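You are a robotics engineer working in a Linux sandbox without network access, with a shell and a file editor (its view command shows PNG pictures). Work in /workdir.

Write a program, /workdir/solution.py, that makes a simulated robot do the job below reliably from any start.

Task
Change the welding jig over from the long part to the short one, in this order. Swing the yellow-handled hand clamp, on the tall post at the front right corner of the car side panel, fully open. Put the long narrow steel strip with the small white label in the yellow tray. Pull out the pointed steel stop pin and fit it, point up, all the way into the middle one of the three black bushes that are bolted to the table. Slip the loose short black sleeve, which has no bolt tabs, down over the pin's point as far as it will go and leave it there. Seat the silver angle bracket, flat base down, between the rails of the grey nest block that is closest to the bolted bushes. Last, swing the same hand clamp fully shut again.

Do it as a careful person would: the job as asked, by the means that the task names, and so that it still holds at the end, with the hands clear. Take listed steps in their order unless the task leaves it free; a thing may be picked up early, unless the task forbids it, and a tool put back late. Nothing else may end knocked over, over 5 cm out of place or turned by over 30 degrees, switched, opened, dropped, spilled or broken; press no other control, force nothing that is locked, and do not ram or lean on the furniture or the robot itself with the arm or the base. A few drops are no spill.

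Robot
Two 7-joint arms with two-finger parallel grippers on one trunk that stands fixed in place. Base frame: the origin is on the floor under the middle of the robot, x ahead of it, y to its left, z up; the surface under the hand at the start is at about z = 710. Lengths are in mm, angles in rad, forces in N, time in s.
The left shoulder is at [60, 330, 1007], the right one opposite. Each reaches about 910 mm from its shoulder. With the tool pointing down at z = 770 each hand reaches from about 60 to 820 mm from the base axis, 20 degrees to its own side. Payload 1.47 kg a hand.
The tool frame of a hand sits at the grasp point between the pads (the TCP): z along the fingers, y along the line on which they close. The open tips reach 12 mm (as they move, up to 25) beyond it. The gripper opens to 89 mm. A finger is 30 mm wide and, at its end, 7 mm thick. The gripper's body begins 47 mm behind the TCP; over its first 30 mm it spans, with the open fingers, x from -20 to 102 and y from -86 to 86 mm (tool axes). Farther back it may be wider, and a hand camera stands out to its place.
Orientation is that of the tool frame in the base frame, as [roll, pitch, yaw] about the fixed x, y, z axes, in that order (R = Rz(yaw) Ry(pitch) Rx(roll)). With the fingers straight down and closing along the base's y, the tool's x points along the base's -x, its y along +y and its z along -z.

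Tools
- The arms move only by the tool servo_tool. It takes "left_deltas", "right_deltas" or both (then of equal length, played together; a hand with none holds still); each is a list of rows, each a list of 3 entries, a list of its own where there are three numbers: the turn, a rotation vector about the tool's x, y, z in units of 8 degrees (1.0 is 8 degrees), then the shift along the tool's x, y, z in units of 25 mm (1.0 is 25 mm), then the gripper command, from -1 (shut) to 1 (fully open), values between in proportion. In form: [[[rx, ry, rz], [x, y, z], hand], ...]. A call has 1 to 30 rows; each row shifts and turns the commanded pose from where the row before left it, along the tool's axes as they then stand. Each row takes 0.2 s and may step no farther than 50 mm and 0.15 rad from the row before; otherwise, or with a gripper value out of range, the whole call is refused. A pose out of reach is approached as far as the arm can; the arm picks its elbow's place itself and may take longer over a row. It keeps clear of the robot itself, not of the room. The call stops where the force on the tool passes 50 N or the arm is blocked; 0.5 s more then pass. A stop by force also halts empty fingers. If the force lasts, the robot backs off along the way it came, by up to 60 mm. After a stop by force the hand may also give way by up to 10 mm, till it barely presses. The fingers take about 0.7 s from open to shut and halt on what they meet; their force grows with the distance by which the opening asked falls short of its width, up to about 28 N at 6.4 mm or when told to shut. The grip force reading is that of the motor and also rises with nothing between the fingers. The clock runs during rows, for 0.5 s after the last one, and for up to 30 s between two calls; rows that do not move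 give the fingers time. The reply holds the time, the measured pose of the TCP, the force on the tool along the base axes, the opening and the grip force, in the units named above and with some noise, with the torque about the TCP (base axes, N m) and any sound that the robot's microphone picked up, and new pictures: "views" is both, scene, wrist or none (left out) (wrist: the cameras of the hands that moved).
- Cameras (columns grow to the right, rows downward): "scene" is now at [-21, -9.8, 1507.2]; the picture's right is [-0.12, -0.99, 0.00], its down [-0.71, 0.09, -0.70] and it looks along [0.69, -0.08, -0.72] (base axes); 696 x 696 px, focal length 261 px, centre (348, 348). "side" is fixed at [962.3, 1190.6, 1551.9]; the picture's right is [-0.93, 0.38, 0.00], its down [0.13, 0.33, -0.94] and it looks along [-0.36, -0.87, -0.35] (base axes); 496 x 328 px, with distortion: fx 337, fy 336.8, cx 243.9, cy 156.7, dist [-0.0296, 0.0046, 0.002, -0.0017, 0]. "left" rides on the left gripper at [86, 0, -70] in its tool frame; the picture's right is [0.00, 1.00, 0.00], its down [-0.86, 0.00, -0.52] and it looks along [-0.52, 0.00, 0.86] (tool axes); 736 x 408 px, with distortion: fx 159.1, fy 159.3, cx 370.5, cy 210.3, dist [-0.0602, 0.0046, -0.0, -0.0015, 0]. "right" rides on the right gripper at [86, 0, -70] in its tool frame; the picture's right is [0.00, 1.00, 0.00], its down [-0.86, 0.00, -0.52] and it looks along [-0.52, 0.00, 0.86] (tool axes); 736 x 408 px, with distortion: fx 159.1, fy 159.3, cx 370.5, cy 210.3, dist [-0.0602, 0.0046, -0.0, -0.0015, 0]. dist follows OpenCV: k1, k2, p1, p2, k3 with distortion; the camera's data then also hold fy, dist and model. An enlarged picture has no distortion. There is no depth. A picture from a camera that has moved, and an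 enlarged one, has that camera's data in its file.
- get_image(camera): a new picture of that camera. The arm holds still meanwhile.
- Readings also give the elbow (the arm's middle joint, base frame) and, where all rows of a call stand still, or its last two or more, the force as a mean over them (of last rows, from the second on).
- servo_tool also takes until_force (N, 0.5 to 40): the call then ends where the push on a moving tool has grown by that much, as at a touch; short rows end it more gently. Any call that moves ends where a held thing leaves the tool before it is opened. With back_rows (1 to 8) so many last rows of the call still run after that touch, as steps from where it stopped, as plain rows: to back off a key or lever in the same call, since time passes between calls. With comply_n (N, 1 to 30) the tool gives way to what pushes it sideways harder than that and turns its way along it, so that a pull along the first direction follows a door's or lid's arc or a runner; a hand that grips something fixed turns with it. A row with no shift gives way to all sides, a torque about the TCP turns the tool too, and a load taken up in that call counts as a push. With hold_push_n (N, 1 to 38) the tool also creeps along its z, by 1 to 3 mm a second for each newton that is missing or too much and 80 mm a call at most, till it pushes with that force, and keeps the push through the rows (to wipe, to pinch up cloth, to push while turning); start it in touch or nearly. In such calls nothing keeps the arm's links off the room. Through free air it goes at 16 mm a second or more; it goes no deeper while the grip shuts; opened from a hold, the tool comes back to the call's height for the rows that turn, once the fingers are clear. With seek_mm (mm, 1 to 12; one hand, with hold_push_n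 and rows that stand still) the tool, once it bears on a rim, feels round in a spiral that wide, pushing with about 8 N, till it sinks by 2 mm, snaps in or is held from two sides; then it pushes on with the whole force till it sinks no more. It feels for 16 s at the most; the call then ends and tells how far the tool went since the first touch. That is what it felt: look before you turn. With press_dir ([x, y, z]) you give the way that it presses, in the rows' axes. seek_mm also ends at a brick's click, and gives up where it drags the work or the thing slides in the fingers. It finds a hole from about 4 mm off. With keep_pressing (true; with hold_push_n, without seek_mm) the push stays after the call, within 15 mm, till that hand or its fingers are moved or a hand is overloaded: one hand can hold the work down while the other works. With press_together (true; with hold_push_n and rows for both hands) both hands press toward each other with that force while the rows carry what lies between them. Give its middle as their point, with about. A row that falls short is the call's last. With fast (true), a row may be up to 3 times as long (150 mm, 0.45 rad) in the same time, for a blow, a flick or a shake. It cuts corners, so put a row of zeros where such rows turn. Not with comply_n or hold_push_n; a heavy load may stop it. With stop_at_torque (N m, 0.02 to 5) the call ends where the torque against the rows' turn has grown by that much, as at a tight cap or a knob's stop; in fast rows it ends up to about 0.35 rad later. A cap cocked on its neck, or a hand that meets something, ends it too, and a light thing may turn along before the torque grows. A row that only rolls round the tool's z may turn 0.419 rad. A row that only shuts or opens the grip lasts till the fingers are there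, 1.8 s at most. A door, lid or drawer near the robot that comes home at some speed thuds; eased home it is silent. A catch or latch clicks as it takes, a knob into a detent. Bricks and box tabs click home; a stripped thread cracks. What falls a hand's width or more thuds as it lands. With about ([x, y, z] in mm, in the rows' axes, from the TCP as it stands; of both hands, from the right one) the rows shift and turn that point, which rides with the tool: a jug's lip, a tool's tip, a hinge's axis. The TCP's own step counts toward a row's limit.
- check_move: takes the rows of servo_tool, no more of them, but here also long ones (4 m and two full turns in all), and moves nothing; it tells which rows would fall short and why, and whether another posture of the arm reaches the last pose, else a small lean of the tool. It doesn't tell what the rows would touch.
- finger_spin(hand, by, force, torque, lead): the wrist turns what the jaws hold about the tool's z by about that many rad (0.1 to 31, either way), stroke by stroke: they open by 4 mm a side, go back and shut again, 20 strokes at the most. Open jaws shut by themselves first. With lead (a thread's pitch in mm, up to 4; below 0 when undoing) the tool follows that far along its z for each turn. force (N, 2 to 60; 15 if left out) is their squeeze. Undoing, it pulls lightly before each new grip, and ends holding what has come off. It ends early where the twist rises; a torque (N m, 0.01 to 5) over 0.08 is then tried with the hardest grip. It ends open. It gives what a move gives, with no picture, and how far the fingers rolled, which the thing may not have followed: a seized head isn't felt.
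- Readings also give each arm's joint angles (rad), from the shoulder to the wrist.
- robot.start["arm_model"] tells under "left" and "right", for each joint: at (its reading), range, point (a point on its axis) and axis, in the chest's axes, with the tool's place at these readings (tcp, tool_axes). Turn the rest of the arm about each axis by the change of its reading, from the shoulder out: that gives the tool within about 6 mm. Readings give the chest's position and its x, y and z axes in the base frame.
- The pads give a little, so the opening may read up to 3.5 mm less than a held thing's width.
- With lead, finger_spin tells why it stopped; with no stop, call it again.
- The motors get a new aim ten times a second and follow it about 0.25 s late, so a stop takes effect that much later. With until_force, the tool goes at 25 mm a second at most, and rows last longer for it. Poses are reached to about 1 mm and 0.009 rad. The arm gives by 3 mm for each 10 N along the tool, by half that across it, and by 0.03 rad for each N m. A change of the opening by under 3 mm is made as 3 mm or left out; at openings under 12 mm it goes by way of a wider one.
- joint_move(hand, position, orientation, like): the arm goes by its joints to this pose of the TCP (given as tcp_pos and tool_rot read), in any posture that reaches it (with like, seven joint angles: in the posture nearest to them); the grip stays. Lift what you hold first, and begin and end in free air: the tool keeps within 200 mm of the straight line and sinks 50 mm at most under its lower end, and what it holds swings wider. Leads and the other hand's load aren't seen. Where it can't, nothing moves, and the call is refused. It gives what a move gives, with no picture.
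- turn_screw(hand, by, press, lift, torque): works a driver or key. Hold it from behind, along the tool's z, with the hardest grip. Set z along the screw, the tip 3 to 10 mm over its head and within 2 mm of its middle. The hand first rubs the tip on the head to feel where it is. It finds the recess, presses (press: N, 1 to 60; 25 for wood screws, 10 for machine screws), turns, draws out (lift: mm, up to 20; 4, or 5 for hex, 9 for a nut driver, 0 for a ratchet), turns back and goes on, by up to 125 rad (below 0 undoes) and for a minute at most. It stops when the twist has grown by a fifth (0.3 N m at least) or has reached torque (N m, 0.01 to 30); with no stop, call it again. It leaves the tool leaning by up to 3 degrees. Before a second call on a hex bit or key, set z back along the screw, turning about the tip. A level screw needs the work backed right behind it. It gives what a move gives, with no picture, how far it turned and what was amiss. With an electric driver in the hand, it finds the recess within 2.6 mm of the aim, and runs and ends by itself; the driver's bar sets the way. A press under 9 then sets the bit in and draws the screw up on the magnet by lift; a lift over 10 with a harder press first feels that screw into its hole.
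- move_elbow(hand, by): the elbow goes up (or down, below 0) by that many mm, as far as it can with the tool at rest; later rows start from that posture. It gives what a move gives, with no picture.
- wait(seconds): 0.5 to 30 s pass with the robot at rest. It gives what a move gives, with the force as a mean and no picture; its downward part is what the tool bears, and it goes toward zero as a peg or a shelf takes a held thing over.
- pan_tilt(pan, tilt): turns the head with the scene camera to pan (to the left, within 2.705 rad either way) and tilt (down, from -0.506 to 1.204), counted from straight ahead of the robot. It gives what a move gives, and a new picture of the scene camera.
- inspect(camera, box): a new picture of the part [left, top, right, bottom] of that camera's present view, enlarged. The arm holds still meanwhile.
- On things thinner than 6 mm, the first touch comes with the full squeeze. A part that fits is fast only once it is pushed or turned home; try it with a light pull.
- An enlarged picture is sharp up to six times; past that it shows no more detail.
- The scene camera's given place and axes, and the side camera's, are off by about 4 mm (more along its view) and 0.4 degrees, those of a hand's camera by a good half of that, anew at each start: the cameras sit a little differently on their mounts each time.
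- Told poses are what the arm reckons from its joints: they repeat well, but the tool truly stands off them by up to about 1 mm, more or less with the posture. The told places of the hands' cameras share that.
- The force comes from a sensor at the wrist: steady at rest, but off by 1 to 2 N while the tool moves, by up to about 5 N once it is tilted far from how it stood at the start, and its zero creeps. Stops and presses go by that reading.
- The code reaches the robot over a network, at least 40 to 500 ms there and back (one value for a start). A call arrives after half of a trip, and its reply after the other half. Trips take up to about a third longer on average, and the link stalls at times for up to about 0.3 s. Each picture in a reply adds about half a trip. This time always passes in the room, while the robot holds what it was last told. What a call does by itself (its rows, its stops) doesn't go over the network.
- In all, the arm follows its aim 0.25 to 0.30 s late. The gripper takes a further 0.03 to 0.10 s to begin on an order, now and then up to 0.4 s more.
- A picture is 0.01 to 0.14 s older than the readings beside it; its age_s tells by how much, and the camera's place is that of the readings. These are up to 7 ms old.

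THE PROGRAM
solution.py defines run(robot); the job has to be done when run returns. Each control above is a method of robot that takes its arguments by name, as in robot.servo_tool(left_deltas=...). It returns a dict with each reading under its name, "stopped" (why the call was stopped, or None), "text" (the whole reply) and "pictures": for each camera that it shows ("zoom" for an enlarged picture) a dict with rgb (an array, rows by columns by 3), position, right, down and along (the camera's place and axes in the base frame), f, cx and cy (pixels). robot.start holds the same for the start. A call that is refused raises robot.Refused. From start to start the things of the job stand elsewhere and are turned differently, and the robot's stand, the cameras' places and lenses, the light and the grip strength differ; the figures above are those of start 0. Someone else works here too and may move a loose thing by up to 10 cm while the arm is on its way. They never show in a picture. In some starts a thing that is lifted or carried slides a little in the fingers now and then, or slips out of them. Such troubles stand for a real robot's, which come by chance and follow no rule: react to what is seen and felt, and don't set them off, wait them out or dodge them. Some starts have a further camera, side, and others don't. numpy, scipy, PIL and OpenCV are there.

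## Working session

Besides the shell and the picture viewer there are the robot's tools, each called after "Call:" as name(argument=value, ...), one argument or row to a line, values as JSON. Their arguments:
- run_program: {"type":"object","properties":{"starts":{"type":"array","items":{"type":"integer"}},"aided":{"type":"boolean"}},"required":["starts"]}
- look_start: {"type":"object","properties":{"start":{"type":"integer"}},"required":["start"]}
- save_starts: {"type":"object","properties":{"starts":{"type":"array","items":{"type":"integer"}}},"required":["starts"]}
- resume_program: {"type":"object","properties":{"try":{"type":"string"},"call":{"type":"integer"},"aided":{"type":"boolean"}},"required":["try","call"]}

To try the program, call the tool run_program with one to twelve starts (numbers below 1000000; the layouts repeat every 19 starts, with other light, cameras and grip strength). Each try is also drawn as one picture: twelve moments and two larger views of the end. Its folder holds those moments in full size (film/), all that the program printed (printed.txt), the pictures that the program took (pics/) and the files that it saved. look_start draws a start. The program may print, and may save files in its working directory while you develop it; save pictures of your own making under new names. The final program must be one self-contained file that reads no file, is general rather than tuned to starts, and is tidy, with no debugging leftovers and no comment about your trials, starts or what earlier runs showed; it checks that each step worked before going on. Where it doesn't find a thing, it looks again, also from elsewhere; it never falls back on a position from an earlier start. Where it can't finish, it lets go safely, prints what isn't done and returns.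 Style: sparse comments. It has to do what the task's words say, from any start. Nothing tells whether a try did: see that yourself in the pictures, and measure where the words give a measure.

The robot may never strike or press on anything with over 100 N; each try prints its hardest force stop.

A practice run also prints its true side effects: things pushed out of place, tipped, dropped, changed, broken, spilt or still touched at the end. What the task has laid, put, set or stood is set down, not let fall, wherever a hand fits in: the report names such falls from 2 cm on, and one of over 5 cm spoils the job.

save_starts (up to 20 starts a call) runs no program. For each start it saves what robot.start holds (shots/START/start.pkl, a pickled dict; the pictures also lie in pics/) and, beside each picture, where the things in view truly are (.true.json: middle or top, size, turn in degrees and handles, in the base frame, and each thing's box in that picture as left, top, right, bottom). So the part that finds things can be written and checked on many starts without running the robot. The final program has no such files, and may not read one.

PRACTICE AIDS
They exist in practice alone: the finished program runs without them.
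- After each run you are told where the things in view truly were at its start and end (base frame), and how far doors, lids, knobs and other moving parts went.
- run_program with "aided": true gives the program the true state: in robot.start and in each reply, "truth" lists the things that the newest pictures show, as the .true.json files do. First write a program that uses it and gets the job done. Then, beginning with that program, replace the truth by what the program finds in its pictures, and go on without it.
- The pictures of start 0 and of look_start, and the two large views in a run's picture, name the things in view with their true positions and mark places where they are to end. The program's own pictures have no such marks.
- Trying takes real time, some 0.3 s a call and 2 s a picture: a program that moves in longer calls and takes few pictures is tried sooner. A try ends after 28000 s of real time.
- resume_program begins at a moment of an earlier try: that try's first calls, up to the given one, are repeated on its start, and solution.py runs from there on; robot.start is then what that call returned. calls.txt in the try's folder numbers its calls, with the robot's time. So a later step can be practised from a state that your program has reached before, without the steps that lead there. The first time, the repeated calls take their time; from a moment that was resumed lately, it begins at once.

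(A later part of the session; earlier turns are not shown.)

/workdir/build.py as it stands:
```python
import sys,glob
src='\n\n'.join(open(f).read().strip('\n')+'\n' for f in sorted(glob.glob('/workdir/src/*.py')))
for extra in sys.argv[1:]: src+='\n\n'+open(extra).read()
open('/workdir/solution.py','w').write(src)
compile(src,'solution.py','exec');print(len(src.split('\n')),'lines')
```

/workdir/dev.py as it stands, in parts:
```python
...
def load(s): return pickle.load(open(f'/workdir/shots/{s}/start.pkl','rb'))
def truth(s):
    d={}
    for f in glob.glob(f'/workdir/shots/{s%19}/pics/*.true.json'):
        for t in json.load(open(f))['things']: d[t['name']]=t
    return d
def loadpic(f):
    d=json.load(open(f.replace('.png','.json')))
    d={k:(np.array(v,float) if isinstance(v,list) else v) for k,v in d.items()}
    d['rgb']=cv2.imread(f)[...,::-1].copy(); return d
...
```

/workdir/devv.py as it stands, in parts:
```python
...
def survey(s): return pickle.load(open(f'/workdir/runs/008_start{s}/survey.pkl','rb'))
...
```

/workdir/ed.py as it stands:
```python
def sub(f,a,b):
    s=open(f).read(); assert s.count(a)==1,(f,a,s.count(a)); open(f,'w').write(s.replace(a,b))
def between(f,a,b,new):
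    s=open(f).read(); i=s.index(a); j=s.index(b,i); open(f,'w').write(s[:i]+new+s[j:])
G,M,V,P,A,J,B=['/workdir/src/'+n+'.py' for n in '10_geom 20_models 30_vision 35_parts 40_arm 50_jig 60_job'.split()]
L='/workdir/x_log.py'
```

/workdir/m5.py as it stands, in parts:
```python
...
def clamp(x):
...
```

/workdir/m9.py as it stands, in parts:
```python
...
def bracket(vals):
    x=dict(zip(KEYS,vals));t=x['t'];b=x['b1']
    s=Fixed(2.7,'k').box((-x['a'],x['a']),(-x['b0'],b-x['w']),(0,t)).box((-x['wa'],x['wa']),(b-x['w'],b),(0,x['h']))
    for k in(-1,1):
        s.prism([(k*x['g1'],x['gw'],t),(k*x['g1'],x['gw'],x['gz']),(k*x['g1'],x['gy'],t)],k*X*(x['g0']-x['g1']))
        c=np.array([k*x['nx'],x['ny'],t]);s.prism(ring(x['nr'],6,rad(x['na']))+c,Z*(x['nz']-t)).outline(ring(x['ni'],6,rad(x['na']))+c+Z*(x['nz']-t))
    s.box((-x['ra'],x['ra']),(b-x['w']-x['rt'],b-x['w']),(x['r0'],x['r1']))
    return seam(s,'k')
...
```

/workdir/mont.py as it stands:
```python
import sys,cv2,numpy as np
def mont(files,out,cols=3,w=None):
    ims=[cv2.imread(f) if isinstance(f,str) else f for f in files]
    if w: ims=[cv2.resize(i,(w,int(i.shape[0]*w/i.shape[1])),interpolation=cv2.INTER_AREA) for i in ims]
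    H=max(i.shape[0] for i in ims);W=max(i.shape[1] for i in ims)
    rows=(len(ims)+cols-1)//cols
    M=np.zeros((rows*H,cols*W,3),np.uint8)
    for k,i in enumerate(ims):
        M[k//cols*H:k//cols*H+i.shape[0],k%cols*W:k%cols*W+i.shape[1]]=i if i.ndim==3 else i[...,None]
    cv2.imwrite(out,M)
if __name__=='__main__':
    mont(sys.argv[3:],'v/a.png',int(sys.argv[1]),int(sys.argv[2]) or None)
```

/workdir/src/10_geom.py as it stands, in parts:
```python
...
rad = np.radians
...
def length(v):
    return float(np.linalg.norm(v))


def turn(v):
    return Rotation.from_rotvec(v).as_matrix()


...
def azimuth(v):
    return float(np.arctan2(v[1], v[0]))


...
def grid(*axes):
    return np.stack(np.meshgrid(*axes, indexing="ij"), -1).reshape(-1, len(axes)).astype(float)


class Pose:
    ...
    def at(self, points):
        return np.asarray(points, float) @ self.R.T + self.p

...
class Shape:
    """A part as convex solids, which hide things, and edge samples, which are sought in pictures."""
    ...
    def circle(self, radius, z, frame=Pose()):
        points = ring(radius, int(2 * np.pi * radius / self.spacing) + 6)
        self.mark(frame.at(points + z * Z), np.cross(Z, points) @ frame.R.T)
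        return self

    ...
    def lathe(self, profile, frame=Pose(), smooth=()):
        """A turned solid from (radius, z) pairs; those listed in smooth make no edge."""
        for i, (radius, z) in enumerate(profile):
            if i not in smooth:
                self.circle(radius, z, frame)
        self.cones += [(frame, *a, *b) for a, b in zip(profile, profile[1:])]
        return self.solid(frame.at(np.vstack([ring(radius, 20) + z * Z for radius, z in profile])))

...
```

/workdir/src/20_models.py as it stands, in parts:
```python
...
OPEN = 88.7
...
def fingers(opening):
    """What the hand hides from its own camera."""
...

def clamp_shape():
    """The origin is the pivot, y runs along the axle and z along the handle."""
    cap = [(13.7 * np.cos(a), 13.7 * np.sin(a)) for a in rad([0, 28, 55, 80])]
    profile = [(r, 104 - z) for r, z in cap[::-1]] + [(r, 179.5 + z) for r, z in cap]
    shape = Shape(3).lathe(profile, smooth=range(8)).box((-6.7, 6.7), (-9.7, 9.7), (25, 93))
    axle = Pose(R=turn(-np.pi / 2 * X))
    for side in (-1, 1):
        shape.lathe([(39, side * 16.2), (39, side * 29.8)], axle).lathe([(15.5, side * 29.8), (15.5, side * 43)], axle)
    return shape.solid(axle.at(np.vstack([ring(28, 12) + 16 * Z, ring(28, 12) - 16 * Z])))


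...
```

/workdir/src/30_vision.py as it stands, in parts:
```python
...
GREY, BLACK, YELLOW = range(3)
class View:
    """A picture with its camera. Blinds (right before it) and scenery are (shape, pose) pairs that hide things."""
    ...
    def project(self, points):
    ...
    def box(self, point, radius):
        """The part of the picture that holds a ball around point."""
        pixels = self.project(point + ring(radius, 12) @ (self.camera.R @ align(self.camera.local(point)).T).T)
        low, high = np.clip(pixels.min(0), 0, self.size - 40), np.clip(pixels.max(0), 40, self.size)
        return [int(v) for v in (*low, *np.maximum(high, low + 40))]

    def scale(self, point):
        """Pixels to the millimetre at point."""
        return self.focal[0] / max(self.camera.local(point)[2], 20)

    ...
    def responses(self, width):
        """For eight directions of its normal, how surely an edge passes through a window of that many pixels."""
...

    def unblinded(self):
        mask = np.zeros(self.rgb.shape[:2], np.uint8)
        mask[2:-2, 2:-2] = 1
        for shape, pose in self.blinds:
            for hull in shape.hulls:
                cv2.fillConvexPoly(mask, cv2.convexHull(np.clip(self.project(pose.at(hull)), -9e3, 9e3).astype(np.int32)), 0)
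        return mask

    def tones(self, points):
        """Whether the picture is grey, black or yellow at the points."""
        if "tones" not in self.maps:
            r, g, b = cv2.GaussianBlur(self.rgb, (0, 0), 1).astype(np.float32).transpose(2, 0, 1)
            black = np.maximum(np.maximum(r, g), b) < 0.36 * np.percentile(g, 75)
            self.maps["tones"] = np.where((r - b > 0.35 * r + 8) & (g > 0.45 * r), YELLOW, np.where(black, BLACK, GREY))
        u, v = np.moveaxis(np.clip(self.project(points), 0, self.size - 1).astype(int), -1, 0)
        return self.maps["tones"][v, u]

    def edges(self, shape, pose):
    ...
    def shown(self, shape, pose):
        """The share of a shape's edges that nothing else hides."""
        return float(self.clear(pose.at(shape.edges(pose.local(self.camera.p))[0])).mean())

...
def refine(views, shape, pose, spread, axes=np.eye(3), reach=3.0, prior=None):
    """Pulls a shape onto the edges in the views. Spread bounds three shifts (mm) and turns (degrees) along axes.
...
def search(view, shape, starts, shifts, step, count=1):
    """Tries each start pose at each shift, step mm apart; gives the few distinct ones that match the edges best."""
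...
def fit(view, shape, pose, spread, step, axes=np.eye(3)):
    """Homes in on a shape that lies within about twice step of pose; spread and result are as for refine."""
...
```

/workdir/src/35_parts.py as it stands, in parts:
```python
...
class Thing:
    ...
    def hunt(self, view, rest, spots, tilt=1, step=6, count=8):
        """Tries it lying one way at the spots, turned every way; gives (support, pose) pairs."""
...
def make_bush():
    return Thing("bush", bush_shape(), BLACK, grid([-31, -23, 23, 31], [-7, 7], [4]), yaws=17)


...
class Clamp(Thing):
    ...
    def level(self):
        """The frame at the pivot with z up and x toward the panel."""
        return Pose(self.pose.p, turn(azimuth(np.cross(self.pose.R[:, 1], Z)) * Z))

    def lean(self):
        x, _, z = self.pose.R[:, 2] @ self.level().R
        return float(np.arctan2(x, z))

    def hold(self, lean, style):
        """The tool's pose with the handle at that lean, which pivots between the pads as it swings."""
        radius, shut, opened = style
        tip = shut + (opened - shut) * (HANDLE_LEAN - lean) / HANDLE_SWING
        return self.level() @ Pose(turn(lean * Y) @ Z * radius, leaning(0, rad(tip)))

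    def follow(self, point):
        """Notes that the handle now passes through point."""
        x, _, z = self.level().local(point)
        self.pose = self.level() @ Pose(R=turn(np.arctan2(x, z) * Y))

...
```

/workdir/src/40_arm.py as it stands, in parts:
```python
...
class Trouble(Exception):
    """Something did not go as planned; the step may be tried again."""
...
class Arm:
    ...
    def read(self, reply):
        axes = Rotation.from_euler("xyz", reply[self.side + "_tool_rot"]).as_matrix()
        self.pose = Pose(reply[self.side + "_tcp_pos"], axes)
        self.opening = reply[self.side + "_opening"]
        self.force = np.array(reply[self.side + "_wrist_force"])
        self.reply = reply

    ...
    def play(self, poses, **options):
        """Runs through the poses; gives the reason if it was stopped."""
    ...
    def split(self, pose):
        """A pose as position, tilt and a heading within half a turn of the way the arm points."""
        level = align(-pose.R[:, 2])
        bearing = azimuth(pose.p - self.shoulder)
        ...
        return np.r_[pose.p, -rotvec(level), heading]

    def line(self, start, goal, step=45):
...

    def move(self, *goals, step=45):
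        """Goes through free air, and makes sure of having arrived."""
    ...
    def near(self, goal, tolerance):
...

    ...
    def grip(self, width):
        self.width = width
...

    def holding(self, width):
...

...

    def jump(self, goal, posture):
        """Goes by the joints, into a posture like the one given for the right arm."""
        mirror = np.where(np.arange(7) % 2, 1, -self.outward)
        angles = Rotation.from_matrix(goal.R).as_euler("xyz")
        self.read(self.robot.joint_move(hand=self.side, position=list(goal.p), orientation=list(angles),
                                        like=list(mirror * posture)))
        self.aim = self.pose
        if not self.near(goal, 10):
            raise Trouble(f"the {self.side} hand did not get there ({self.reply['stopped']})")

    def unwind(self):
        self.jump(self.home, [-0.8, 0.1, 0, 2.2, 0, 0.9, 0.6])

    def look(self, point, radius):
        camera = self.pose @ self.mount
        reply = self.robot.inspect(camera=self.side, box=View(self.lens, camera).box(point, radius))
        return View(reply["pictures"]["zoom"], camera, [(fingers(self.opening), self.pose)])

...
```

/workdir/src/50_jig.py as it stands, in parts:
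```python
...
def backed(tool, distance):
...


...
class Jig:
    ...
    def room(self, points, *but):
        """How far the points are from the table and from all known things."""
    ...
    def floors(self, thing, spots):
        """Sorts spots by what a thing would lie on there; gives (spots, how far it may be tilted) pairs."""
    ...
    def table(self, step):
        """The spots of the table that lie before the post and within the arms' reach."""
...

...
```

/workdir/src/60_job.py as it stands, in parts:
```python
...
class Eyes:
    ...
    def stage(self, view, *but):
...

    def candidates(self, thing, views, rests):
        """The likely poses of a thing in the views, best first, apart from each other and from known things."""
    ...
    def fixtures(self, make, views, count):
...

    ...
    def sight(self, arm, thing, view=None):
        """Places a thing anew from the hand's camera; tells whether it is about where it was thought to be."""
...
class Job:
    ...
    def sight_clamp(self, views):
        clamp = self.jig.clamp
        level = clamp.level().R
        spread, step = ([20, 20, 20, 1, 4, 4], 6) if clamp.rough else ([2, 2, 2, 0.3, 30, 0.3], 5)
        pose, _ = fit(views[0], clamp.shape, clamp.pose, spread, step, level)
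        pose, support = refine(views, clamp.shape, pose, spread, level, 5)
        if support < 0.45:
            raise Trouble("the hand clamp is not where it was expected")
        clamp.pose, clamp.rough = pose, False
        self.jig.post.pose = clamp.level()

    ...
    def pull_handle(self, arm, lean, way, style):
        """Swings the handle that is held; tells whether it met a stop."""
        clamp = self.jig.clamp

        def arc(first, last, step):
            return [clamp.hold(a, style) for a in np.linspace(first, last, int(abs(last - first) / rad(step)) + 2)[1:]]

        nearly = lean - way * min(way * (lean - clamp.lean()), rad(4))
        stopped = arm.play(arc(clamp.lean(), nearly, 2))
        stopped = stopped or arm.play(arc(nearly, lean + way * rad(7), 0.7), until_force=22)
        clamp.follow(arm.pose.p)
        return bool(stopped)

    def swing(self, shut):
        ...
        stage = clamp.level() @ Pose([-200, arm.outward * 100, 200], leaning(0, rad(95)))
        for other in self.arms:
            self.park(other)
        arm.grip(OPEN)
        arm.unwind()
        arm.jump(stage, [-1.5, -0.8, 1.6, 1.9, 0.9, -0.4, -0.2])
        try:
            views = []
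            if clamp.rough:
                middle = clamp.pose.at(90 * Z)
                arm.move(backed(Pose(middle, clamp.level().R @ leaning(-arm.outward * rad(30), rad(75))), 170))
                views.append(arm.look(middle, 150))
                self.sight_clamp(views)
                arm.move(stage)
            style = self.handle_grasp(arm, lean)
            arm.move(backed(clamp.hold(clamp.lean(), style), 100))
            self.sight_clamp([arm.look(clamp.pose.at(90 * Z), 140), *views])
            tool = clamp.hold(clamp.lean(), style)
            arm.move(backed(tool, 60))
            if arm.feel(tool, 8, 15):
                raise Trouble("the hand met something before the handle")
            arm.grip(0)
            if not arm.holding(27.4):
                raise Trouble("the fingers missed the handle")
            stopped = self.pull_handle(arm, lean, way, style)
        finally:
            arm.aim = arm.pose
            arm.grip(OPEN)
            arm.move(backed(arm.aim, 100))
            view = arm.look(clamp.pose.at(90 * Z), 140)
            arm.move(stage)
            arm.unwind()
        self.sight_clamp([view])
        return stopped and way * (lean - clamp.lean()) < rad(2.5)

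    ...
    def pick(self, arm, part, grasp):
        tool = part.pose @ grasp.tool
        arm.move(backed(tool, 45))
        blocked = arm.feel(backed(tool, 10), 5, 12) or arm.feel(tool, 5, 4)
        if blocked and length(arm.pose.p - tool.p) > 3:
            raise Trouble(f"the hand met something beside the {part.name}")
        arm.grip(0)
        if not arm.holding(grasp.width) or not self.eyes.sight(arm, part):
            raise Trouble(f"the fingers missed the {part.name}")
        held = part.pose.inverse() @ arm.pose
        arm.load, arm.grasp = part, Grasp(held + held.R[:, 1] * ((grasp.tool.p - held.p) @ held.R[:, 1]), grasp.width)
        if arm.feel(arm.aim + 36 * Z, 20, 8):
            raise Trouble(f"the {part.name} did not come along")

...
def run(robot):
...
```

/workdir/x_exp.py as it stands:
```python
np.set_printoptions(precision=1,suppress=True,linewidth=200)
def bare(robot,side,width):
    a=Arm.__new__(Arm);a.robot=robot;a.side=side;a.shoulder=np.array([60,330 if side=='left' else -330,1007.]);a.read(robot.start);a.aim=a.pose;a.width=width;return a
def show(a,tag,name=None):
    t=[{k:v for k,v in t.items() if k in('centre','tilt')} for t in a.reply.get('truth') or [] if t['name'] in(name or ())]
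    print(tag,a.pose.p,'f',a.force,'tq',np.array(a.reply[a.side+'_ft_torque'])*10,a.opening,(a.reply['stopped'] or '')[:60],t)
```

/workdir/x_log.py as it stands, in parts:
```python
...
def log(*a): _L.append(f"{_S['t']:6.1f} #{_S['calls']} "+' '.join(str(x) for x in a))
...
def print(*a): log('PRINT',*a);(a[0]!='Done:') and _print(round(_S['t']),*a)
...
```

View /workdir/v/a.png

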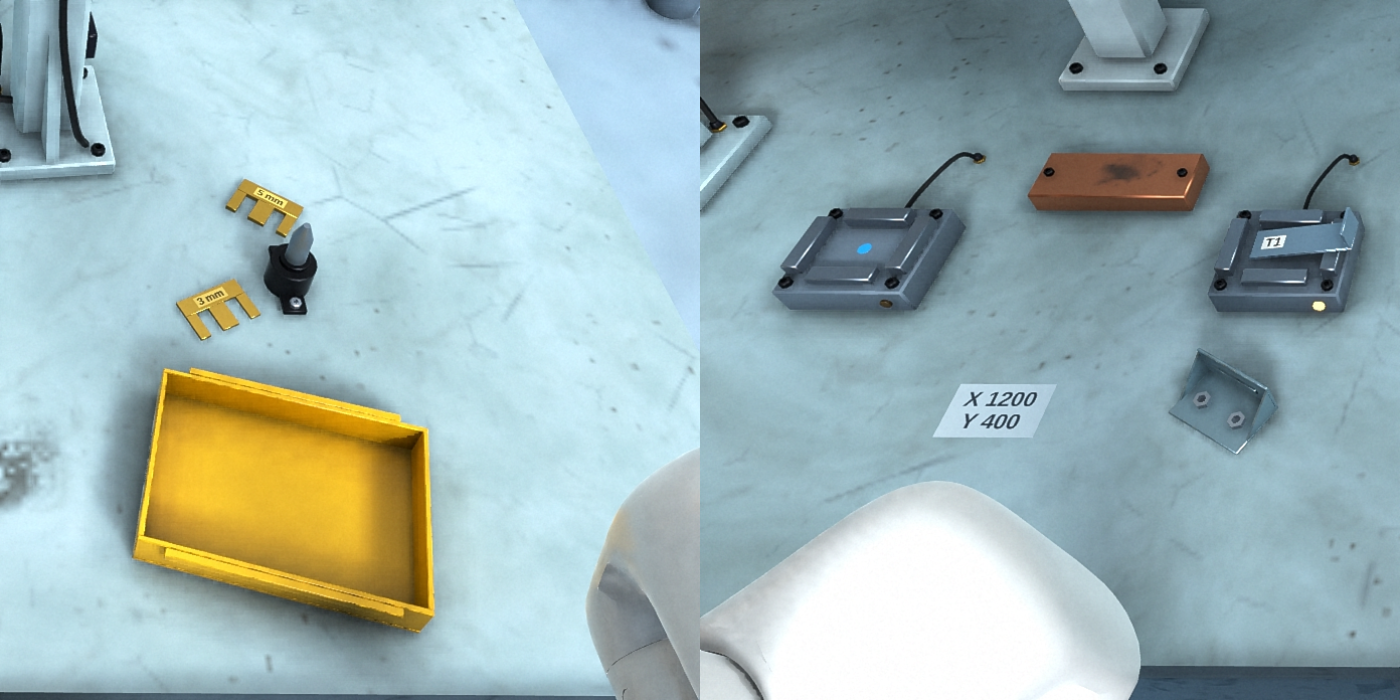

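```bash
cd /workdir && python3 - <<'E'
from ed import *
between(V,'    def unblinded(self):','    def tones(self','''    def silhouette(self, things):
        mask = np.zeros(self.rgb.shape[:2], np.uint8)
        for shape, pose in things:
            for hull in shape.hulls:
                cv2.fillConvexPoly(mask, cv2.convexHull(np.clip(self.project(pose.at(hull)), -9e3, 9e3).astype(np.int32)), 1)
        return mask

    def unblinded(self):
        return np.pad(1 - self.silhouette(self.blinds)[2:-2, 2:-2], 2)

    def clutter(self, shape, pose):
        """How much of a shape's plain faces the picture fills with edges."""
        faces, margin = self.silhouette([(shape, pose)]) * self.unblinded(), int(2.2 * self.scale(pose.p)) + 2
        for pixel in self.edges(shape, pose)[1]:
            cv2.circle(faces, np.rint(pixel).astype(int), margin, 0, -1)
        return float(self.responses(1)[:, faces > 0].max(0, initial=0).sum() / (faces.sum() + 20))

''')
E
cat > t8.py <<'E'
from devv import *
import os,re
from multiprocessing import Pool
def tiles(run):
    if os.path.exists(run+'/survey.pkl'):
        d=pickle.load(open(run+'/survey.pkl','rb'));return [View(t) for t in d['tiles']],None
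    fs=sorted(glob.glob(run+'/pics/*_zoom.png'));P=[loadpic(f) for f in fs[:8]];P=[p for p in P if p['position'][2]>1480 and p['position'][0]<100]
    V=[View(p) for p in P[:4]];return V[1:4]+V[:1],None
def one(run):
    s=int(run.split('start')[1]);T=truth(s);V,_=tiles(run);jig=Jig();out=[]
    c=make_bush();c.pose=Pose(T['front right hand clamp']['pivot']);jig.clamp.pose=c.pose
    eyes=Eyes(None,jig)
    jig.bushes=eyes.fixtures(make_bush,V[:3],3);jig.nests=eyes.fixtures(make_nest,V[:3],2)
    for th,name in [(jig.bracket,'gusset bracket'),(jig.strip,'test coupon'),(jig.sleeve,'spare bush'),(jig.tray,'pin tray')]:
        for v in V[:3]:
            eyes.stage(v)
            for k,rest in enumerate(th.rests):
              for sp,tilt in jig.floors(th,jig.table(6)):
                for sc,p in th.hunt(v,rest,sp,tilt):
                    t=T[name];ok=length((p.at(th.centre)-t['centre'])[:2])<16 and k==0 and (th.lathed or abs((np.degrees(azimuth(p.R[:,0]))-t['yaw']+(90 if th is jig.tray else 180))%(180 if th is jig.tray else 360)-(90 if th is jig.tray else 180))<6)
                    if sc>.5: out.append((run,th.name,k,ok,sc,v.shown(th.shape,p),v.clutter(th.shape,p),jig.room(p.at(th.shape.points)),p.at(th.centre)))
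    return out
if __name__=='__main__':
    runs=[r for pat in sys.argv[1:] for r in sorted(glob.glob('runs/'+pat))]
    with Pool(2) as p: R=sum(p.map(one,runs,1),[])
    pickle.dump(R,open('t8.pkl','wb'))
E
export OMP_NUM_THREADS=1 OPENBLAS_NUM_THREADS=1; time timeout 570 python3 t8.py '016_start*' '008_start1*' '008_start7' '012_start0'
```

```text
real	9m30.009s
user	0m0.325s
sys	0m0.056s
```

```bash
cd /workdir && export OMP_NUM_THREADS=1 OPENBLAS_NUM_THREADS=1; pkill -f t8.py; cat > p1.py <<'E'
from t8 import *
import cProfile,pstats
V,_=tiles('runs/016_start2');jig=Jig();jig.clamp.pose=Pose([701,-75,1175]);eyes=Eyes(None,jig)
t=time.time();jig.nests=eyes.fixtures(make_nest,V[:3],2);print(time.time()-t,[n.pose.p for n in jig.nests])
cProfile.run('r=eyes.candidates(jig.bracket,V[:3],jig.bracket.rests[:1])','p.out')
pstats.Stats('p.out').sort_stats('cumtime').print_stats(14)
E
timeout 200 python3 p1.py | cut -c1-150 | grep -v '^$'
```

```text
9.735665321350098 [array([555.51, 744.54, 741.52]), array([554.68, 342.58, 741.29])]
Fri Dec 25 10:49:12 2026    p.out
         843492 function calls in 11.277 seconds
   Ordered by: cumulative time
   List reduced from 238 to 14 due to restriction <14>
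   ncalls  tottime  percall  cumtime  percall filename:lineno(function)
        1    0.000    0.000   11.276   11.276 {built-in method builtins.exec}
        1    0.000    0.000   11.276   11.276 <string>:1(<module>)
        1    0.001    0.001   11.276   11.276 /workdir/src/60_job.py:26(candidates)
        9    0.008    0.001   11.251    1.250 /workdir/src/35_parts.py:57(hunt)
      126    2.671    0.021    9.122    0.072 /workdir/src/30_vision.py:166(search)
       48    0.000    0.000    4.697    0.098 /workdir/src/35_parts.py:50(match)
       48    0.007    0.000    4.696    0.098 /workdir/src/30_vision.py:193(fit)
    10094    2.349    0.000    3.340    0.000 /workdir/src/30_vision.py:20(project)
     3866    1.344    0.000    3.231    0.001 /workdir/src/10_geom.py:141(hides)
     2600    0.092    0.000    2.487    0.001 /workdir/src/10_geom.py:152(edges)
    73725    2.104    0.000    2.104    0.000 {method 'reduce' of 'numpy.ufunc' objects}
       48    0.052    0.001    1.919    0.040 /workdir/src/30_vision.py:134(refine)
      384    0.014    0.000    1.361    0.004 /workdir/src/30_vision.py:102(edges)
      422    0.006    0.000    1.041    0.002 /workdir/src/30_vision.py:36(clear)
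```

```bash
cd /workdir && export OMP_NUM_THREADS=1 OPENBLAS_NUM_THREADS=1; sed -i "s/for k,rest in enumerate(th.rests):/for k,rest in enumerate(th.rests[:9 if run[-1] in '2' else 1]):/; s/with Pool(2)/with Pool(1)/" t8.py; nohup python3 t8.py '016_start*' '008_start1*' '008_start7' '012_start0' > t8.out 2>&1 &
cd /workdir; grep -n "" runs/016_start3/calls.txt | sed -n 146,160p | cut -c1-100; grep -E "#15[0-9]" runs/016_start3/log.txt | cut -c1-160
cat > x_e1.py <<'E'
def run(robot):
    a=bare(robot,'right',0);c=Clamp();c.pose=Pose([700.7,-74.3,1175.3],turn(rad(5.3)*Z));st=(145,88,112)
    def go(l0,l1,n,tag):
        for k in range(n):
            x=np.linspace(l0,l1,n+1)[k:k+2]
            a.play([c.hold(rad(v),st) for v in np.linspace(*x,int(abs(x[1]-x[0])/2)+2)[1:]]+[c.hold(rad(x[1]),st)]*2)
            t=[t['now'] for t in a.reply.get('truth') or [] if t['name']=='front right hand clamp'];c.follow(a.pose.p)
            f=a.force@c.pose.R;print(tag,round(x[1],1),round(np.degrees(c.lean()),1),t,'tang %.1f rad %.1f'%(f[0],f[2]),[l for l in a.reply['text'].split('\n') if 'heard' in l])
    go(-56,4,4,'shut');go(4,23,13,'shut');go(23,5,9,'open')
    a.grip(OPEN);a.move(backed(a.aim,100))
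E
python3 build.py x_exp.py x_e1.py
```

```text
146:146 258.6 s servo_tool
147:147 259.8 s servo_tool
148:148 260.7 s joint_move
149:149 263.1 s joint_move
150:150 263.2 s check_move
151:151 265.1 s servo_tool
152:152 265.2 s inspect
153:153 266.5 s servo_tool
154:154 269.5 s servo_tool
155:155 270.9 s servo_tool
156:156 277.6 s servo_tool
157:157 279.4 s servo_tool
158:158 283.2 s servo_tool
159:159 285.7 s servo_tool
160:160 287.1 s servo_tool
 263.1 #150 handle grasp (145, 88, 112)
 265.1 #152 clamp 1 [ 700.7  -74.3 1175.3] lean -55.9 yaw 5.3 err [-0.3  0.7  0.3] now 75.0 029_clamp
 269.5 #154 feel 8 False left [ 0.2  0.3 -0.9] f [0.3 0.2 0.2] tq [ 0.2 -0.1 -0.4]
 270.9 #155 grip right 0 -> 27.4 p [ 581.   -85.6 1257. ] f [ 0.2  1.1 -0.1] q [-1.3 -0.9  1.5  2.3  0.5 -0.9  0.5]
 283.2 #158    > heard: click
 283.2 #158 pulled False 22.6 f [-17.3  -5.    2.5] open 27.4
 285.7 #159 grip right 89 -> 88.8 p [ 757.6  -69.9 1312. ] f [0.4 0.2 0.3] q [-1.9 -0.6  2.   1.5  0.1 -0.1  0.5]
1354 lines
```

Call:
resume_program(
  try="016_start3",
  call=155,
  aided=true,
)

```text
start 3: the program ran to its end; ended at 314 s after 28 calls; force stops 0; side effects: none; picture: runs/017_start3/film.png
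truly, at the start (base frame, mm): front right hand clamp middle [773.0, -68.0, 1195.0], turned to -0.0 degrees (shut 0.0, open 75.0); test coupon middle [555.0, 323.0, 760.0], turned -90.0 degrees; pin tray middle [437.0, -78.0, 727.0], turned 83.0 degrees; locating pin middle [530.0, -280.0, 750.0], turned -90.0 degrees; middle pin bush top [530.0, 100.0, 710.0], turned -90.0 degrees; spare bush middle [358.0, 130.0, 725.0], turned -141.0 degrees; gusset bracket middle [363.0, 229.0, 728.0], turned -18.0 degrees; right bracket nest top [550.0, 340.0, 740.0], turned -90.0 degrees
truly, at the end (base frame, mm): front right hand clamp middle [765.0, -69.0, 1213.0], turned to 15.6 degrees (shut 0.0, open 75.0); test coupon middle [437.0, -79.0, 726.0], turned -157.0 degrees; pin tray middle [437.0, -78.0, 727.0], turned 83.0 degrees; locating pin middle [531.0, 100.0, 750.0], turned -45.0 degrees; middle pin bush top [530.0, 100.0, 710.0], turned -90.0 degrees; spare bush middle [531.0, 100.0, 789.0], turned -141.0 degrees; gusset bracket middle [551.0, 339.0, 758.0], turned 90.0 degrees; right bracket nest top [550.0, 340.0, 740.0], turned -90.0 degrees
truly, parts that move: front right hand clamp turns from 0 (shut) to 75 (open) degrees: -0 at the start, -0 to 75 on the way, 15.6 at the end; side hand clamp turns from 0 (shut) to 75 (open) degrees: -0 at the start, -0 to -0 on the way, -0 at the end
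shut -41.0 -42.1 [61.3] tang -6.0 rad 2.2 []
shut -26.0 -26.6 [46.7] tang -4.5 rad 1.3 []
shut -11.0 -11.4 [32.4] tang -3.7 rad 2.1 []
shut 4.0 3.5 [18.3] tang -2.1 rad 3.0 []
shut 5.5 5.1 [16.8] tang -3.1 rad 3.4 []
shut 6.9 6.6 [15.4] tang -2.1 rad 4.0 []
shut 8.4 7.8 [14.1] tang -3.0 rad 3.2 []
shut 9.8 9.2 [12.8] tang -1.0 rad 4.7 []
shut 11.3 11.0 [11.2] tang -3.0 rad 3.8 []
shut 12.8 12.2 [10.0] tang -2.7 rad 4.1 []
shut 14.2 13.7 [8.6] tang -2.0 rad 4.5 []
shut 15.7 16.0 [6.4] tang 3.2 rad 6.2 []
shut 17.2 17.9 [4.7] tang 6.0 rad 7.6 []
shut 18.6 19.6 [2.9] tang 9.8 rad 10.4 []
shut 20.1 21.6 [1.0] tang 13.6 rad 13.1 []
shut 21.5 22.2 [0.5] tang 8.3 rad 10.5 ['heard: click']
shut 23.0 22.6 [0.1] tang 1.9 rad 6.1 []
open 21.0 22.2 [0.4] tang 11.6 rad 11.6 []
open 19.0 21.7 [0.9] tang 19.6 rad 15.2 []
open 17.0 19.8 [2.6] tang 20.3 rad 14.3 []
open 15.0 17.2 [5.0] tang 15.9 rad 10.5 []
open 13.0 14.0 [8.0] tang 9.7 rad 7.7 []
open 11.0 11.9 [9.9] tang 7.4 rad 6.7 []
open 9.0 10.0 [11.8] tang 8.0 rad 5.6 []
open 7.0 8.0 [13.7] tang 7.2 rad 4.7 []
open 5.0 6.0 [15.6] tang 7.0 rad 3.8 []
```

```bash
cd /workdir && python3 - <<'E'
from ed import *
between(A,'    def jump(self','    def unwind(self','''    def jump(self, goal, posture):
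        """Goes by the joints, into a posture like the one given for the right arm."""
        like = np.where(np.arange(7) % 2, 1, -self.outward) * posture
        angles = Rotation.from_matrix(goal.R).as_euler("xyz")
        for _ in range(4):
            try:
                self.read(self.robot.joint_move(hand=self.side, position=list(goal.p), orientation=list(angles), like=list(like)))
                break
            except self.robot.Refused:
                way = self.line(self.pose, goal)
                self.play(way[:len(way) // 3 + 1])
                self.aim = self.pose
        self.aim = self.pose
        if not self.near(goal, 10):
            raise Trouble(f"the {self.side} hand found no way")

''')
sub(B,'''        stopped = stopped or arm.play(arc(nearly, lean + way * rad(7), 0.7), until_force=22)
        clamp.follow(arm.pose.p)
        return bool(stopped)''','''        stopped = stopped or arm.play(arc(nearly, lean + way * rad(11), 0.7), until_force=13)
        clamp.follow(arm.pose.p)
        return bool(stopped) or way * (clamp.lean() - lean) > rad(3)''')
sub(B,'Swings the handle that is held; tells whether it met a stop.','Swings the handle that is held; tells whether it was felt to reach its end.')
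sub(B,'''        spread, step = ([20, 20, 20, 1, 4, 4], 6) if clamp.rough else ([2, 2, 2, 0.3, 30, 0.3], 5)
        pose, _ = fit(views[0], clamp.shape, clamp.pose, spread, step, level)
        pose, support = refine(views, clamp.shape, pose, spread, level, 5)
''','''        if clamp.rough:
            spread = [20, 20, 20, 1, 4, 4]
            pose, _ = fit(views[0], clamp.shape, clamp.pose, spread, 6, level)
        else:
            spread = [2, 2, 2, 0.3, 30, 0.3]
            swung = [clamp.level() @ Pose(R=turn(lean * Y)) for lean in rad(np.arange(-62, 26, 1))]
            pose = search(views[0], clamp.shape, swung, grid([0], [-2, 0, 2], [-2, 0, 2]), 2.5)[0][1]
        pose, support = refine(views, clamp.shape, pose, spread, level, 5)
''')
sub(B,'< rad(2.5)','< rad(3)')
sub(B,'''        if not arm.holding(grasp.width) or not self.eyes.sight(arm, part):''','''        if not arm.holding(grasp.width) or part.tone == GREY and not self.eyes.sight(arm, part):''')
E
cat >> devv.py <<'E'
def logged(f):
    d=pickle.load(open(f,'rb'));v=View.__new__(View);v.rgb=cv2.imdecode(d['png'],1);v.camera=Pose(*d['cam']);v.focal=d['focal'];v.centre=d['centre'];v.distortion=None
    v.size=np.array(v.rgb.shape[1::-1]);v.blinds=[(fingers(d['open']),Pose(*t)) for t in d['tool']] if d['open'] else [];v.scenery=[];v.maps={}
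    return v,d
E
cat > t9.py <<'E'
from devv import *
import re
for run in sorted(glob.glob('runs/016_start*')):
    L=open(run+'/log.txt').read();out=[]
    for m in list(re.finditer(r'lean (\S+) yaw .* now (\S+) (\d+_clamp)',L))[1:]:
        v,d=logged(f'{run}/{m[3]}.pkl');j=Job.__new__(Job);j.jig=Jig();c=j.jig.clamp;c.pose=Pose(*d['poses']['clamp']);c.rough=False
        j.sight_clamp([v]);t=19-float(m[2]);out.append(f'{np.degrees(c.lean())-t:.1f}')
    print(run,' '.join(out))
E
OMP_NUM_THREADS=1 python3 t9.py; cat t8.out
```

```text
runs/016_start12 0.1 -0.2 0.7 0.6 0.5 -0.0 0.2 0.2
runs/016_start18 -1.0 -0.7 -0.2 -0.2 -0.1 -0.7 -0.7 -0.8
runs/016_start2 -0.3 -1.4 0.1 -0.9 -0.2 -0.5
runs/016_start3 -0.9 -0.1 0.0 -0.3 0.1 -0.9 -0.9 -0.8
runs/016_start4 -0.7 0.0 0.5 0.6
runs/016_start5 -0.6 -0.4 0.2 -0.2 0.6 -0.5 -0.4 -0.5
runs/016_start8 -50.8 0.0 0.5 0.3 -1.2 0.3 -0.3 -0.6 -0.6 -0.6 -0.6
runs/016_start9 -0.9 -0.3 0.6 -0.0 0.1 -0.6 -0.8 -0.9
```

```bash
cd /workdir && cat > t10.py <<'E'
from devv import *
for f in ['016_start8/002','016_start2/003','016_start3/002']:
    v,d=logged(f'runs/{f}_clamp.pkl');c=Clamp();c.pose=Pose(*d['poses']['clamp'])
    cap = [(13.7 * np.cos(a), 13.7 * np.sin(a)) for a in rad([0, 28, 55, 80])]
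    h=Shape(1.5).lathe([(r, 104 - z) for r, z in cap[::-1]] + [(r, 179.5 + z) for r, z in cap],smooth=range(8))
    for sh in c.shape,h:
        print(f,[(l,round(float(search(v,sh,[c.level()@Pose(R=turn(rad(l)*Y))],grid([0],[-2,0,2],[-2,0,2]),2.5)[0][0]),2)) for l in [-62,-59,-56,-53,-45,-32,-20,-5,10,16,19,22]])
E
OMP_NUM_THREADS=1 python3 t10.py; python3 mont.py 2 600 runs/016_start8/002_clamp.jpg runs/016_start3/002_clamp.jpg
```

```text
016_start8/002 [(-62, 0.57), (-59, 0.6), (-56, 0.65), (-53, 0.6), (-45, 0.67), (-32, 0.77), (-20, 0.54), (-5, 0.56), (10, 0.72), (16, 0.74), (19, 0.76), (22, 0.75)]
016_start8/002 [(-62, 0.0), (-59, 0.0), (-56, 0.0), (-53, 0.0), (-45, 0.0), (-32, 0.0), (-20, 0.19), (-5, 0.15), (10, 0.7), (16, 0.87), (19, 0.92), (22, 0.91)]
016_start2/003 [(-62, 0.46), (-59, 0.49), (-56, 0.45), (-53, 0.44), (-45, 0.41), (-32, 0.36), (-20, 0.36), (-5, 0.37), (10, 0.39), (16, 0.38), (19, 0.36), (22, 0.36)]
016_start2/003 [(-62, 0.43), (-59, 0.5), (-56, 0.46), (-53, 0.46), (-45, 0.2), (-32, 0.15), (-20, 0.13), (-5, 0.17), (10, 0.26), (16, 0.25), (19, 0.19), (22, 0.16)]
016_start3/002 [(-62, 0.53), (-59, 0.54), (-56, 0.57), (-53, 0.55), (-45, 0.6), (-32, 0.74), (-20, 0.51), (-5, 0.52), (10, 0.74), (16, 0.77), (19, 0.76), (22, 0.72)]
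016_start3/002 [(-62, 0.0), (-59, 0.0), (-56, 0.0), (-53, 0.0), (-45, 0.0), (-32, 0.0), (-20, 0.2), (-5, 0.16), (10, 0.77), (16, 0.92), (19, 0.95), (22, 0.92)]
```

View /workdir/v/a.png

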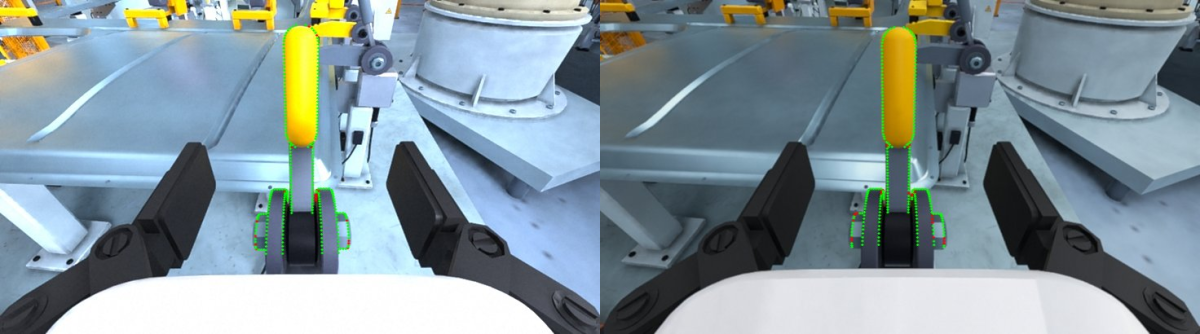

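```bash
cd /workdir && python3 - <<'E'
from ed import *
between(M,'def clamp_shape():','    axle = Pose','''def handle_shape(spacing=1.5):
    cap = [(13.7 * np.cos(a), 13.7 * np.sin(a)) for a in rad([0, 28, 55, 80])]
    return Shape(spacing).lathe([(r, 104 - z) for r, z in cap[::-1]] + [(r, 179.5 + z) for r, z in cap], smooth=range(8))


def clamp_shape():
    """The origin is the pivot, y runs along the axle and z along the handle."""
    shape = handle_shape(3).box((-6.7, 6.7), (-9.7, 9.7), (25, 93))
''')
sub(B,'pose = search(views[0], clamp.shape, swung,','pose = search(views[0], handle_shape(), swung,')
E
OMP_NUM_THREADS=1 python3 t9.py; cat t8.out; ls -la t8.pkl
```

```text
runs/016_start12 0.1 -0.2 0.7 0.6 0.5 -0.0 0.2 0.2
runs/016_start18 -1.0 -0.5 -0.2 -0.2 -0.1 -0.7 -0.7 -0.8
runs/016_start2 -0.3 -1.2 0.0 -4.6 -0.1 -0.4
runs/016_start3 -0.9 -0.1 -0.0 -0.3 0.1 -0.9 -0.9 -0.8
runs/016_start4 -0.7 0.0 0.6 0.6
runs/016_start5 -0.6 -0.1 0.2 0.9 0.6 -0.5 -0.4 -0.4
runs/016_start8 -0.7 0.0 0.5 0.3 -1.1 0.4 -0.3 -0.6 -0.6 -0.6 -0.6
runs/016_start9 -0.9 -0.3 0.6 0.0 0.1 -0.6 -0.9 -0.9
-rw-r--r-- 1 agent agent 110795 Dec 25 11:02 t8.pkl
```

```bash
cd /workdir && cat > t8b.py <<'E'
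import pickle,numpy as np,sys
R=pickle.load(open('t8.pkl','rb'))
runs=sorted({r[0] for r in R})
for name in 'bracket strip sleeve tray'.split():
    print(name)
    for run in runs:
        c=[r for r in R if r[0]==run and r[1]==name and r[7]>-6]
        T=sorted([r for r in c if r[3]],key=lambda r:-r[4])[:1];F=sorted([r for r in c if not r[3] and (not T or np.linalg.norm(r[8]-T[0][8])>30)],key=lambda r:-r[4])[:3]
        f=lambda r:f'{r[4]:.2f}/{r[6]:.2f}'+(f' k{r[2]} {r[8][0]:.0f},{r[8][1]:.0f}' if not r[3] else '')
        if name in('bracket','strip') or F: print('  ',run[5:],'T',*map(f,T),' F',' | '.join(map(f,F)))
E
python3 t8b.py
```

```text
bracket
   008_start1 T 0.78/0.04  F 0.67/0.26 k0 565,332 | 0.60/0.30 k0 569,334 | 0.55/0.25 k0 568,321
   008_start10 T 0.83/0.05  F 0.60/0.51 k0 520,328 | 0.51/0.19 k0 652,733 | 0.50/0.38 k0 497,720
   008_start12 T 0.91/0.21  F 0.72/0.42 k4 596,310 | 0.72/0.44 k4 595,310 | 0.64/0.37 k4 652,300
   008_start17 T 0.73/0.21  F 0.65/0.26 k0 567,282 | 0.57/0.55 k0 516,294 | 0.55/0.48 k0 522,277
   008_start18 T 0.73/0.03  F 0.56/0.42 k0 505,369 | 0.56/0.44 k0 510,369 | 0.53/0.22 k0 560,370
   008_start7 T 0.70/0.16  F 0.67/0.29 k0 602,273 | 0.63/0.49 k0 555,285 | 0.63/0.25 k0 604,273
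   012_start0 T 0.81/0.04  F 0.59/0.26 k0 570,312 | 0.57/0.24 k0 566,308 | 0.54/0.22 k0 640,729
   016_start12 T 0.89/0.21  F 0.71/0.34 k0 656,302 | 0.69/0.43 k4 594,309 | 0.64/0.52 k4 619,313
   016_start18 T 0.70/0.02  F 0.61/0.47 k0 509,369 | 0.53/0.21 k0 560,371 | 0.50/0.19 k0 642,782
   016_start2 T 0.64/0.09  F 0.77/0.46 k4 512,315 | 0.70/0.49 k4 513,316 | 0.66/0.42 k4 511,316
   016_start3 T 0.85/0.20  F 0.69/0.26 k0 569,325 | 0.66/0.25 k0 567,324 | 0.57/0.22 k0 567,313
   016_start4 T 0.77/0.21  F 0.58/0.54 k0 562,280 | 0.58/0.54 k0 558,279 | 0.58/0.25 k0 614,257
   016_start5 T 0.83/0.12  F 0.62/0.27 k0 567,331 | 0.57/0.21 k0 570,314 | 0.56/0.21 k0 568,319
   016_start8 T 0.78/0.03  F 0.71/0.26 k0 571,272 | 0.64/0.25 k0 570,271 | 0.63/0.52 k0 520,265
   016_start9 T 0.79/0.04  F 0.61/0.29 k0 564,330 | 0.59/0.28 k0 565,330 | 0.54/0.45 k0 495,716
strip
   008_start1 T 0.90/0.05  F 0.67/0.46 k0 517,335 | 0.65/0.56 k0 514,335 | 0.63/0.50 k0 514,357
   008_start10 T 0.89/0.04  F 0.67/0.41 k0 512,334 | 0.58/0.49 k0 510,351 | 0.57/0.28 k0 537,694
   008_start12 T 0.89/0.04  F 0.78/0.24 k3 202,220 | 0.75/0.47 k3 596,313 | 0.71/0.40 k3 608,700
   008_start17 T 0.89/0.06  F 0.67/0.45 k0 518,287 | 0.64/0.55 k0 511,289 | 0.61/0.47 k0 516,288
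   008_start18 T 0.87/0.03  F 0.66/0.38 k0 494,774 | 0.66/0.46 k0 501,381 | 0.65/0.46 k0 501,380
   008_start7 T 0.87/0.06  F 0.70/0.45 k0 551,276 | 0.65/0.52 k0 547,276 | 0.61/0.38 k0 575,639
   012_start0 T 0.87/0.04  F 0.63/0.41 k0 517,324 | 0.61/0.41 k0 515,323 | 0.58/0.44 k0 513,324
   016_start12 T 0.90/0.03  F 0.80/0.22 k3 202,220 | 0.73/0.48 k3 595,312 | 0.73/0.51 k0 612,322
   016_start18 T 0.85/0.03  F 0.64/0.42 k0 502,380 | 0.59/0.49 k0 501,382 | 0.56/0.44 k0 499,379
   016_start2 T 0.88/0.05  F 0.71/0.51 k1 519,331 | 0.71/0.47 k3 507,723 | 0.71/0.23 k1 493,713
   016_start3 T 0.91/0.03  F 0.64/0.44 k0 517,328 | 0.60/0.45 k0 512,346 | 0.60/0.51 k0 513,327
   016_start4 T  F 0.73/0.15 k0 605,266 | 0.71/0.12 k0 600,270 | 0.70/0.49 k0 555,276
   016_start5 T 0.89/0.04  F 0.65/0.46 k0 516,335 | 0.65/0.45 k0 510,333 | 0.64/0.37 k0 541,695
   016_start8 T 0.87/0.04  F 0.65/0.40 k0 515,273 | 0.63/0.40 k0 515,276 | 0.60/0.39 k0 516,275
   016_start9 T 0.91/0.04  F 0.66/0.50 k0 506,330 | 0.61/0.53 k0 507,345 | 0.61/0.53 k0 510,331
sleeve
   008_start1 T 0.98/0.03  F 0.94/0.12 k0 532,107 | 0.94/0.13 k0 532,188 | 0.73/0.32 k0 533,-273
   008_start10 T 0.93/0.02  F 0.95/0.09 k0 525,187 | 0.94/0.10 k0 524,107 | 0.70/0.25 k0 522,-269
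   008_start12 T 0.96/0.04  F 0.93/0.14 k0 625,174 | 0.90/0.14 k0 624,94 | 0.72/0.23 k0 621,-285
   008_start17 T 0.92/0.04  F 0.92/0.11 k0 530,140 | 0.89/0.12 k0 530,60 | 0.70/0.24 k0 530,-319
   008_start18 T 0.95/0.02  F 0.92/0.09 k0 519,233 | 0.91/0.09 k0 519,152 | 0.77/0.14 k0 519,232
   008_start7 T 0.93/0.02  F 0.92/0.12 k0 567,51 | 0.91/0.11 k0 567,130 | 0.69/0.24 k0 568,-327
   012_start0 T 0.96/0.03  F 0.92/0.13 k0 529,97 | 0.91/0.10 k0 529,177 | 0.67/0.31 k0 528,-284
   016_start12 T 0.96/0.04  F 0.92/0.15 k0 624,94 | 0.92/0.14 k0 625,174 | 0.71/0.23 k0 621,-285
   016_start18 T 0.94/0.01  F 0.89/0.07 k0 519,152 | 0.88/0.09 k0 519,233 | 0.78/0.13 k0 519,232
   016_start2 T 0.96/0.02  F 0.95/0.10 k0 535,101 | 0.90/0.10 k0 535,182 | 0.72/0.21 k0 533,-282
   016_start3 T 0.95/0.02  F 0.94/0.09 k0 529,100 | 0.93/0.09 k0 529,180 | 0.71/0.27 k0 527,-280
   016_start4 T 0.95/0.05  F 0.95/0.15 k0 575,126 | 0.94/0.14 k0 575,46 | 0.68/0.23 k0 575,-332
   016_start5 T 0.95/0.01  F 0.92/0.09 k0 530,106 | 0.91/0.07 k0 530,186 | 0.63/0.21 k0 530,-274
   016_start8 T 0.94/0.02  F 0.96/0.11 k0 535,128 | 0.92/0.10 k0 536,48 | 0.68/0.19 k0 539,-334
   016_start9 T 0.97/0.03  F 0.94/0.12 k0 527,183 | 0.92/0.13 k0 527,103 | 0.73/0.34 k0 529,-277
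tray
   008_start18 T 0.91/0.02  F 0.53/0.07 k0 315,-198 | 0.53/0.07 k0 316,-198
   016_start18 T 0.91/0.02  F 0.54/0.07 k0 316,-198 | 0.52/0.07 k0 320,-198
   016_start4 T 0.93/0.09  F 0.59/0.15 k0 305,-111 | 0.56/0.15 k0 305,-111 | 0.55/0.13 k0 323,-72
   016_start5 T 0.94/0.05  F 0.72/0.06 k0 269,-133 | 0.72/0.06 k0 269,-133 | 0.54/0.10 k0 293,-109
   016_start8 T 0.85/0.06  F 0.51/0.12 k0 277,-292 | 0.50/0.12 k0 277,-292
```

```bash
cd /workdir && grep -E "strip" runs/016_start4/log.txt | head -8 | cut -c1-170; cat >> devv.py <<'E'
MAKE=dict(strip=make_strip,pin=make_pin,sleeve=make_sleeve,bracket=make_bracket,tray=make_tray,bush=make_bush,nest=make_nest,clamp=Clamp)
TH={k:m() for k,m in MAKE.items()}
def staged(f,name):
    v,d=logged(f);p=Pose(*d['poses'][name])
    v.scenery=[(TH[n].shape,Pose(a,b)) for n,a,b in d['known'] if not(n==name and length(a-p.p)<1e-6)]
    return v,d,p
E
cat > t11.py <<'E'
from devv import *
import re
res={}
for run in sorted(glob.glob('runs/016_start*')+glob.glob('runs/012_start*')):
    L=open(run+'/log.txt').read()
    for m in re.finditer(r'sight (\w+) True (\[.*?\]) d .* err \[(.*?)\].* (\d+_\w+)',L):
        n=m[1]
        if n in('bush','nest'): continue
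        v,d,p=staged(f'{run}/{m[4]}.pkl',n);e=length(np.array(m[3].split(),float))
        res.setdefault((n,e<8),[]).append((max(eval(m[2])),v.shown(TH[n].shape,p),v.clutter(TH[n].shape,p)))
for k,r in sorted(res.items()):
    r=np.array(r);t=r[:,0]*np.minimum(.6+r[:,1]/2,1)-.5*r[:,2]
    print(k,len(r),'sup',np.percentile(r[:,0],[0,10,50]),'shown',np.percentile(r[:,1],[0,10,50]),'clut',np.percentile(r[:,2],[50,90,100]),'trust',np.percentile(t,[0,10,50,100]))
E
OMP_NUM_THREADS=1 python3 t11.py
```

```text
  11.8 #9 spot strip 3 True [605.1 266.2 741.9] tilt 2.8 yaw -81.6 err [-0.3 -7.2 -6.1] tilt 10 yaw -90.0 
 107.9 #46 plan strip None
 107.9 #46 plan strip None
 115.5 #49 sight strip True [0.79, 0.98] d [0.2 4.9 7.8] [605.2 271.2 749.7] tilt 9.8 yaw -90.0 err [0.2 0.2 1.5] tilt 10 yaw -90.0 006_strip
 115.5 #49 plan strip (2.0, 'left', 'w', 2.8, 'lean', 10, 'head', 0, '->', 1, -8)
 118.3 #51 sight strip True [0.95] d [ 0.3  0.  -0.4] [605.5 271.2 749.3] tilt 9.6 yaw -89.8 err [0.4 0.2 1.1] tilt 10 yaw -90.0 007_strip
 124.2 #56 sight strip True [0.95] d [-0.5  0.1  0. ] [605.  271.3 749.3] tilt 9.8 yaw -89.4 err [-0.1  0.3  1.1] tilt 10 yaw -90.0 008_strip
 131.3 #60 in hand strip [0.87, 0.86, 0.87] d [ 0.1  0.2 -0.1] [-0.3 -0.3  0.3] err [ 0.8 -0.3  1.2] tilt 1 yaw -98.0
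('bracket', True) 25 sup [0.69 0.77 0.82] shown [0.65 0.73 0.99] clut [0.03 0.07 0.1 ] trust [0.69 0.71 0.81 0.87]
('pin', True) 44 sup [0.56 0.68 0.83] shown [0.39 0.41 0.87] clut [0.09 0.3  0.43] trust [0.27 0.5  0.78 0.91]
('sleeve', True) 26 sup [0.78 0.83 0.92] shown [0.95 1.   1.  ] clut [0.01 0.01 0.01] trust [0.78 0.83 0.92 0.96]
('strip', False) 5 sup [0.59 0.6  0.63] shown [0.3  0.46 0.76] clut [0.17 0.23 0.25] trust [0.44 0.45 0.51 0.77]
('strip', True) 35 sup [0.81 0.84 0.91] shown [0.54 0.7  1.  ] clut [0.05 0.1  0.15] trust [0.77 0.8  0.87 0.95]
('tray', True) 27 sup [0.7  0.82 0.86] shown [0.61 0.65 0.78] clut [0.17 0.21 0.23] trust [0.59 0.69 0.75 0.82]
```

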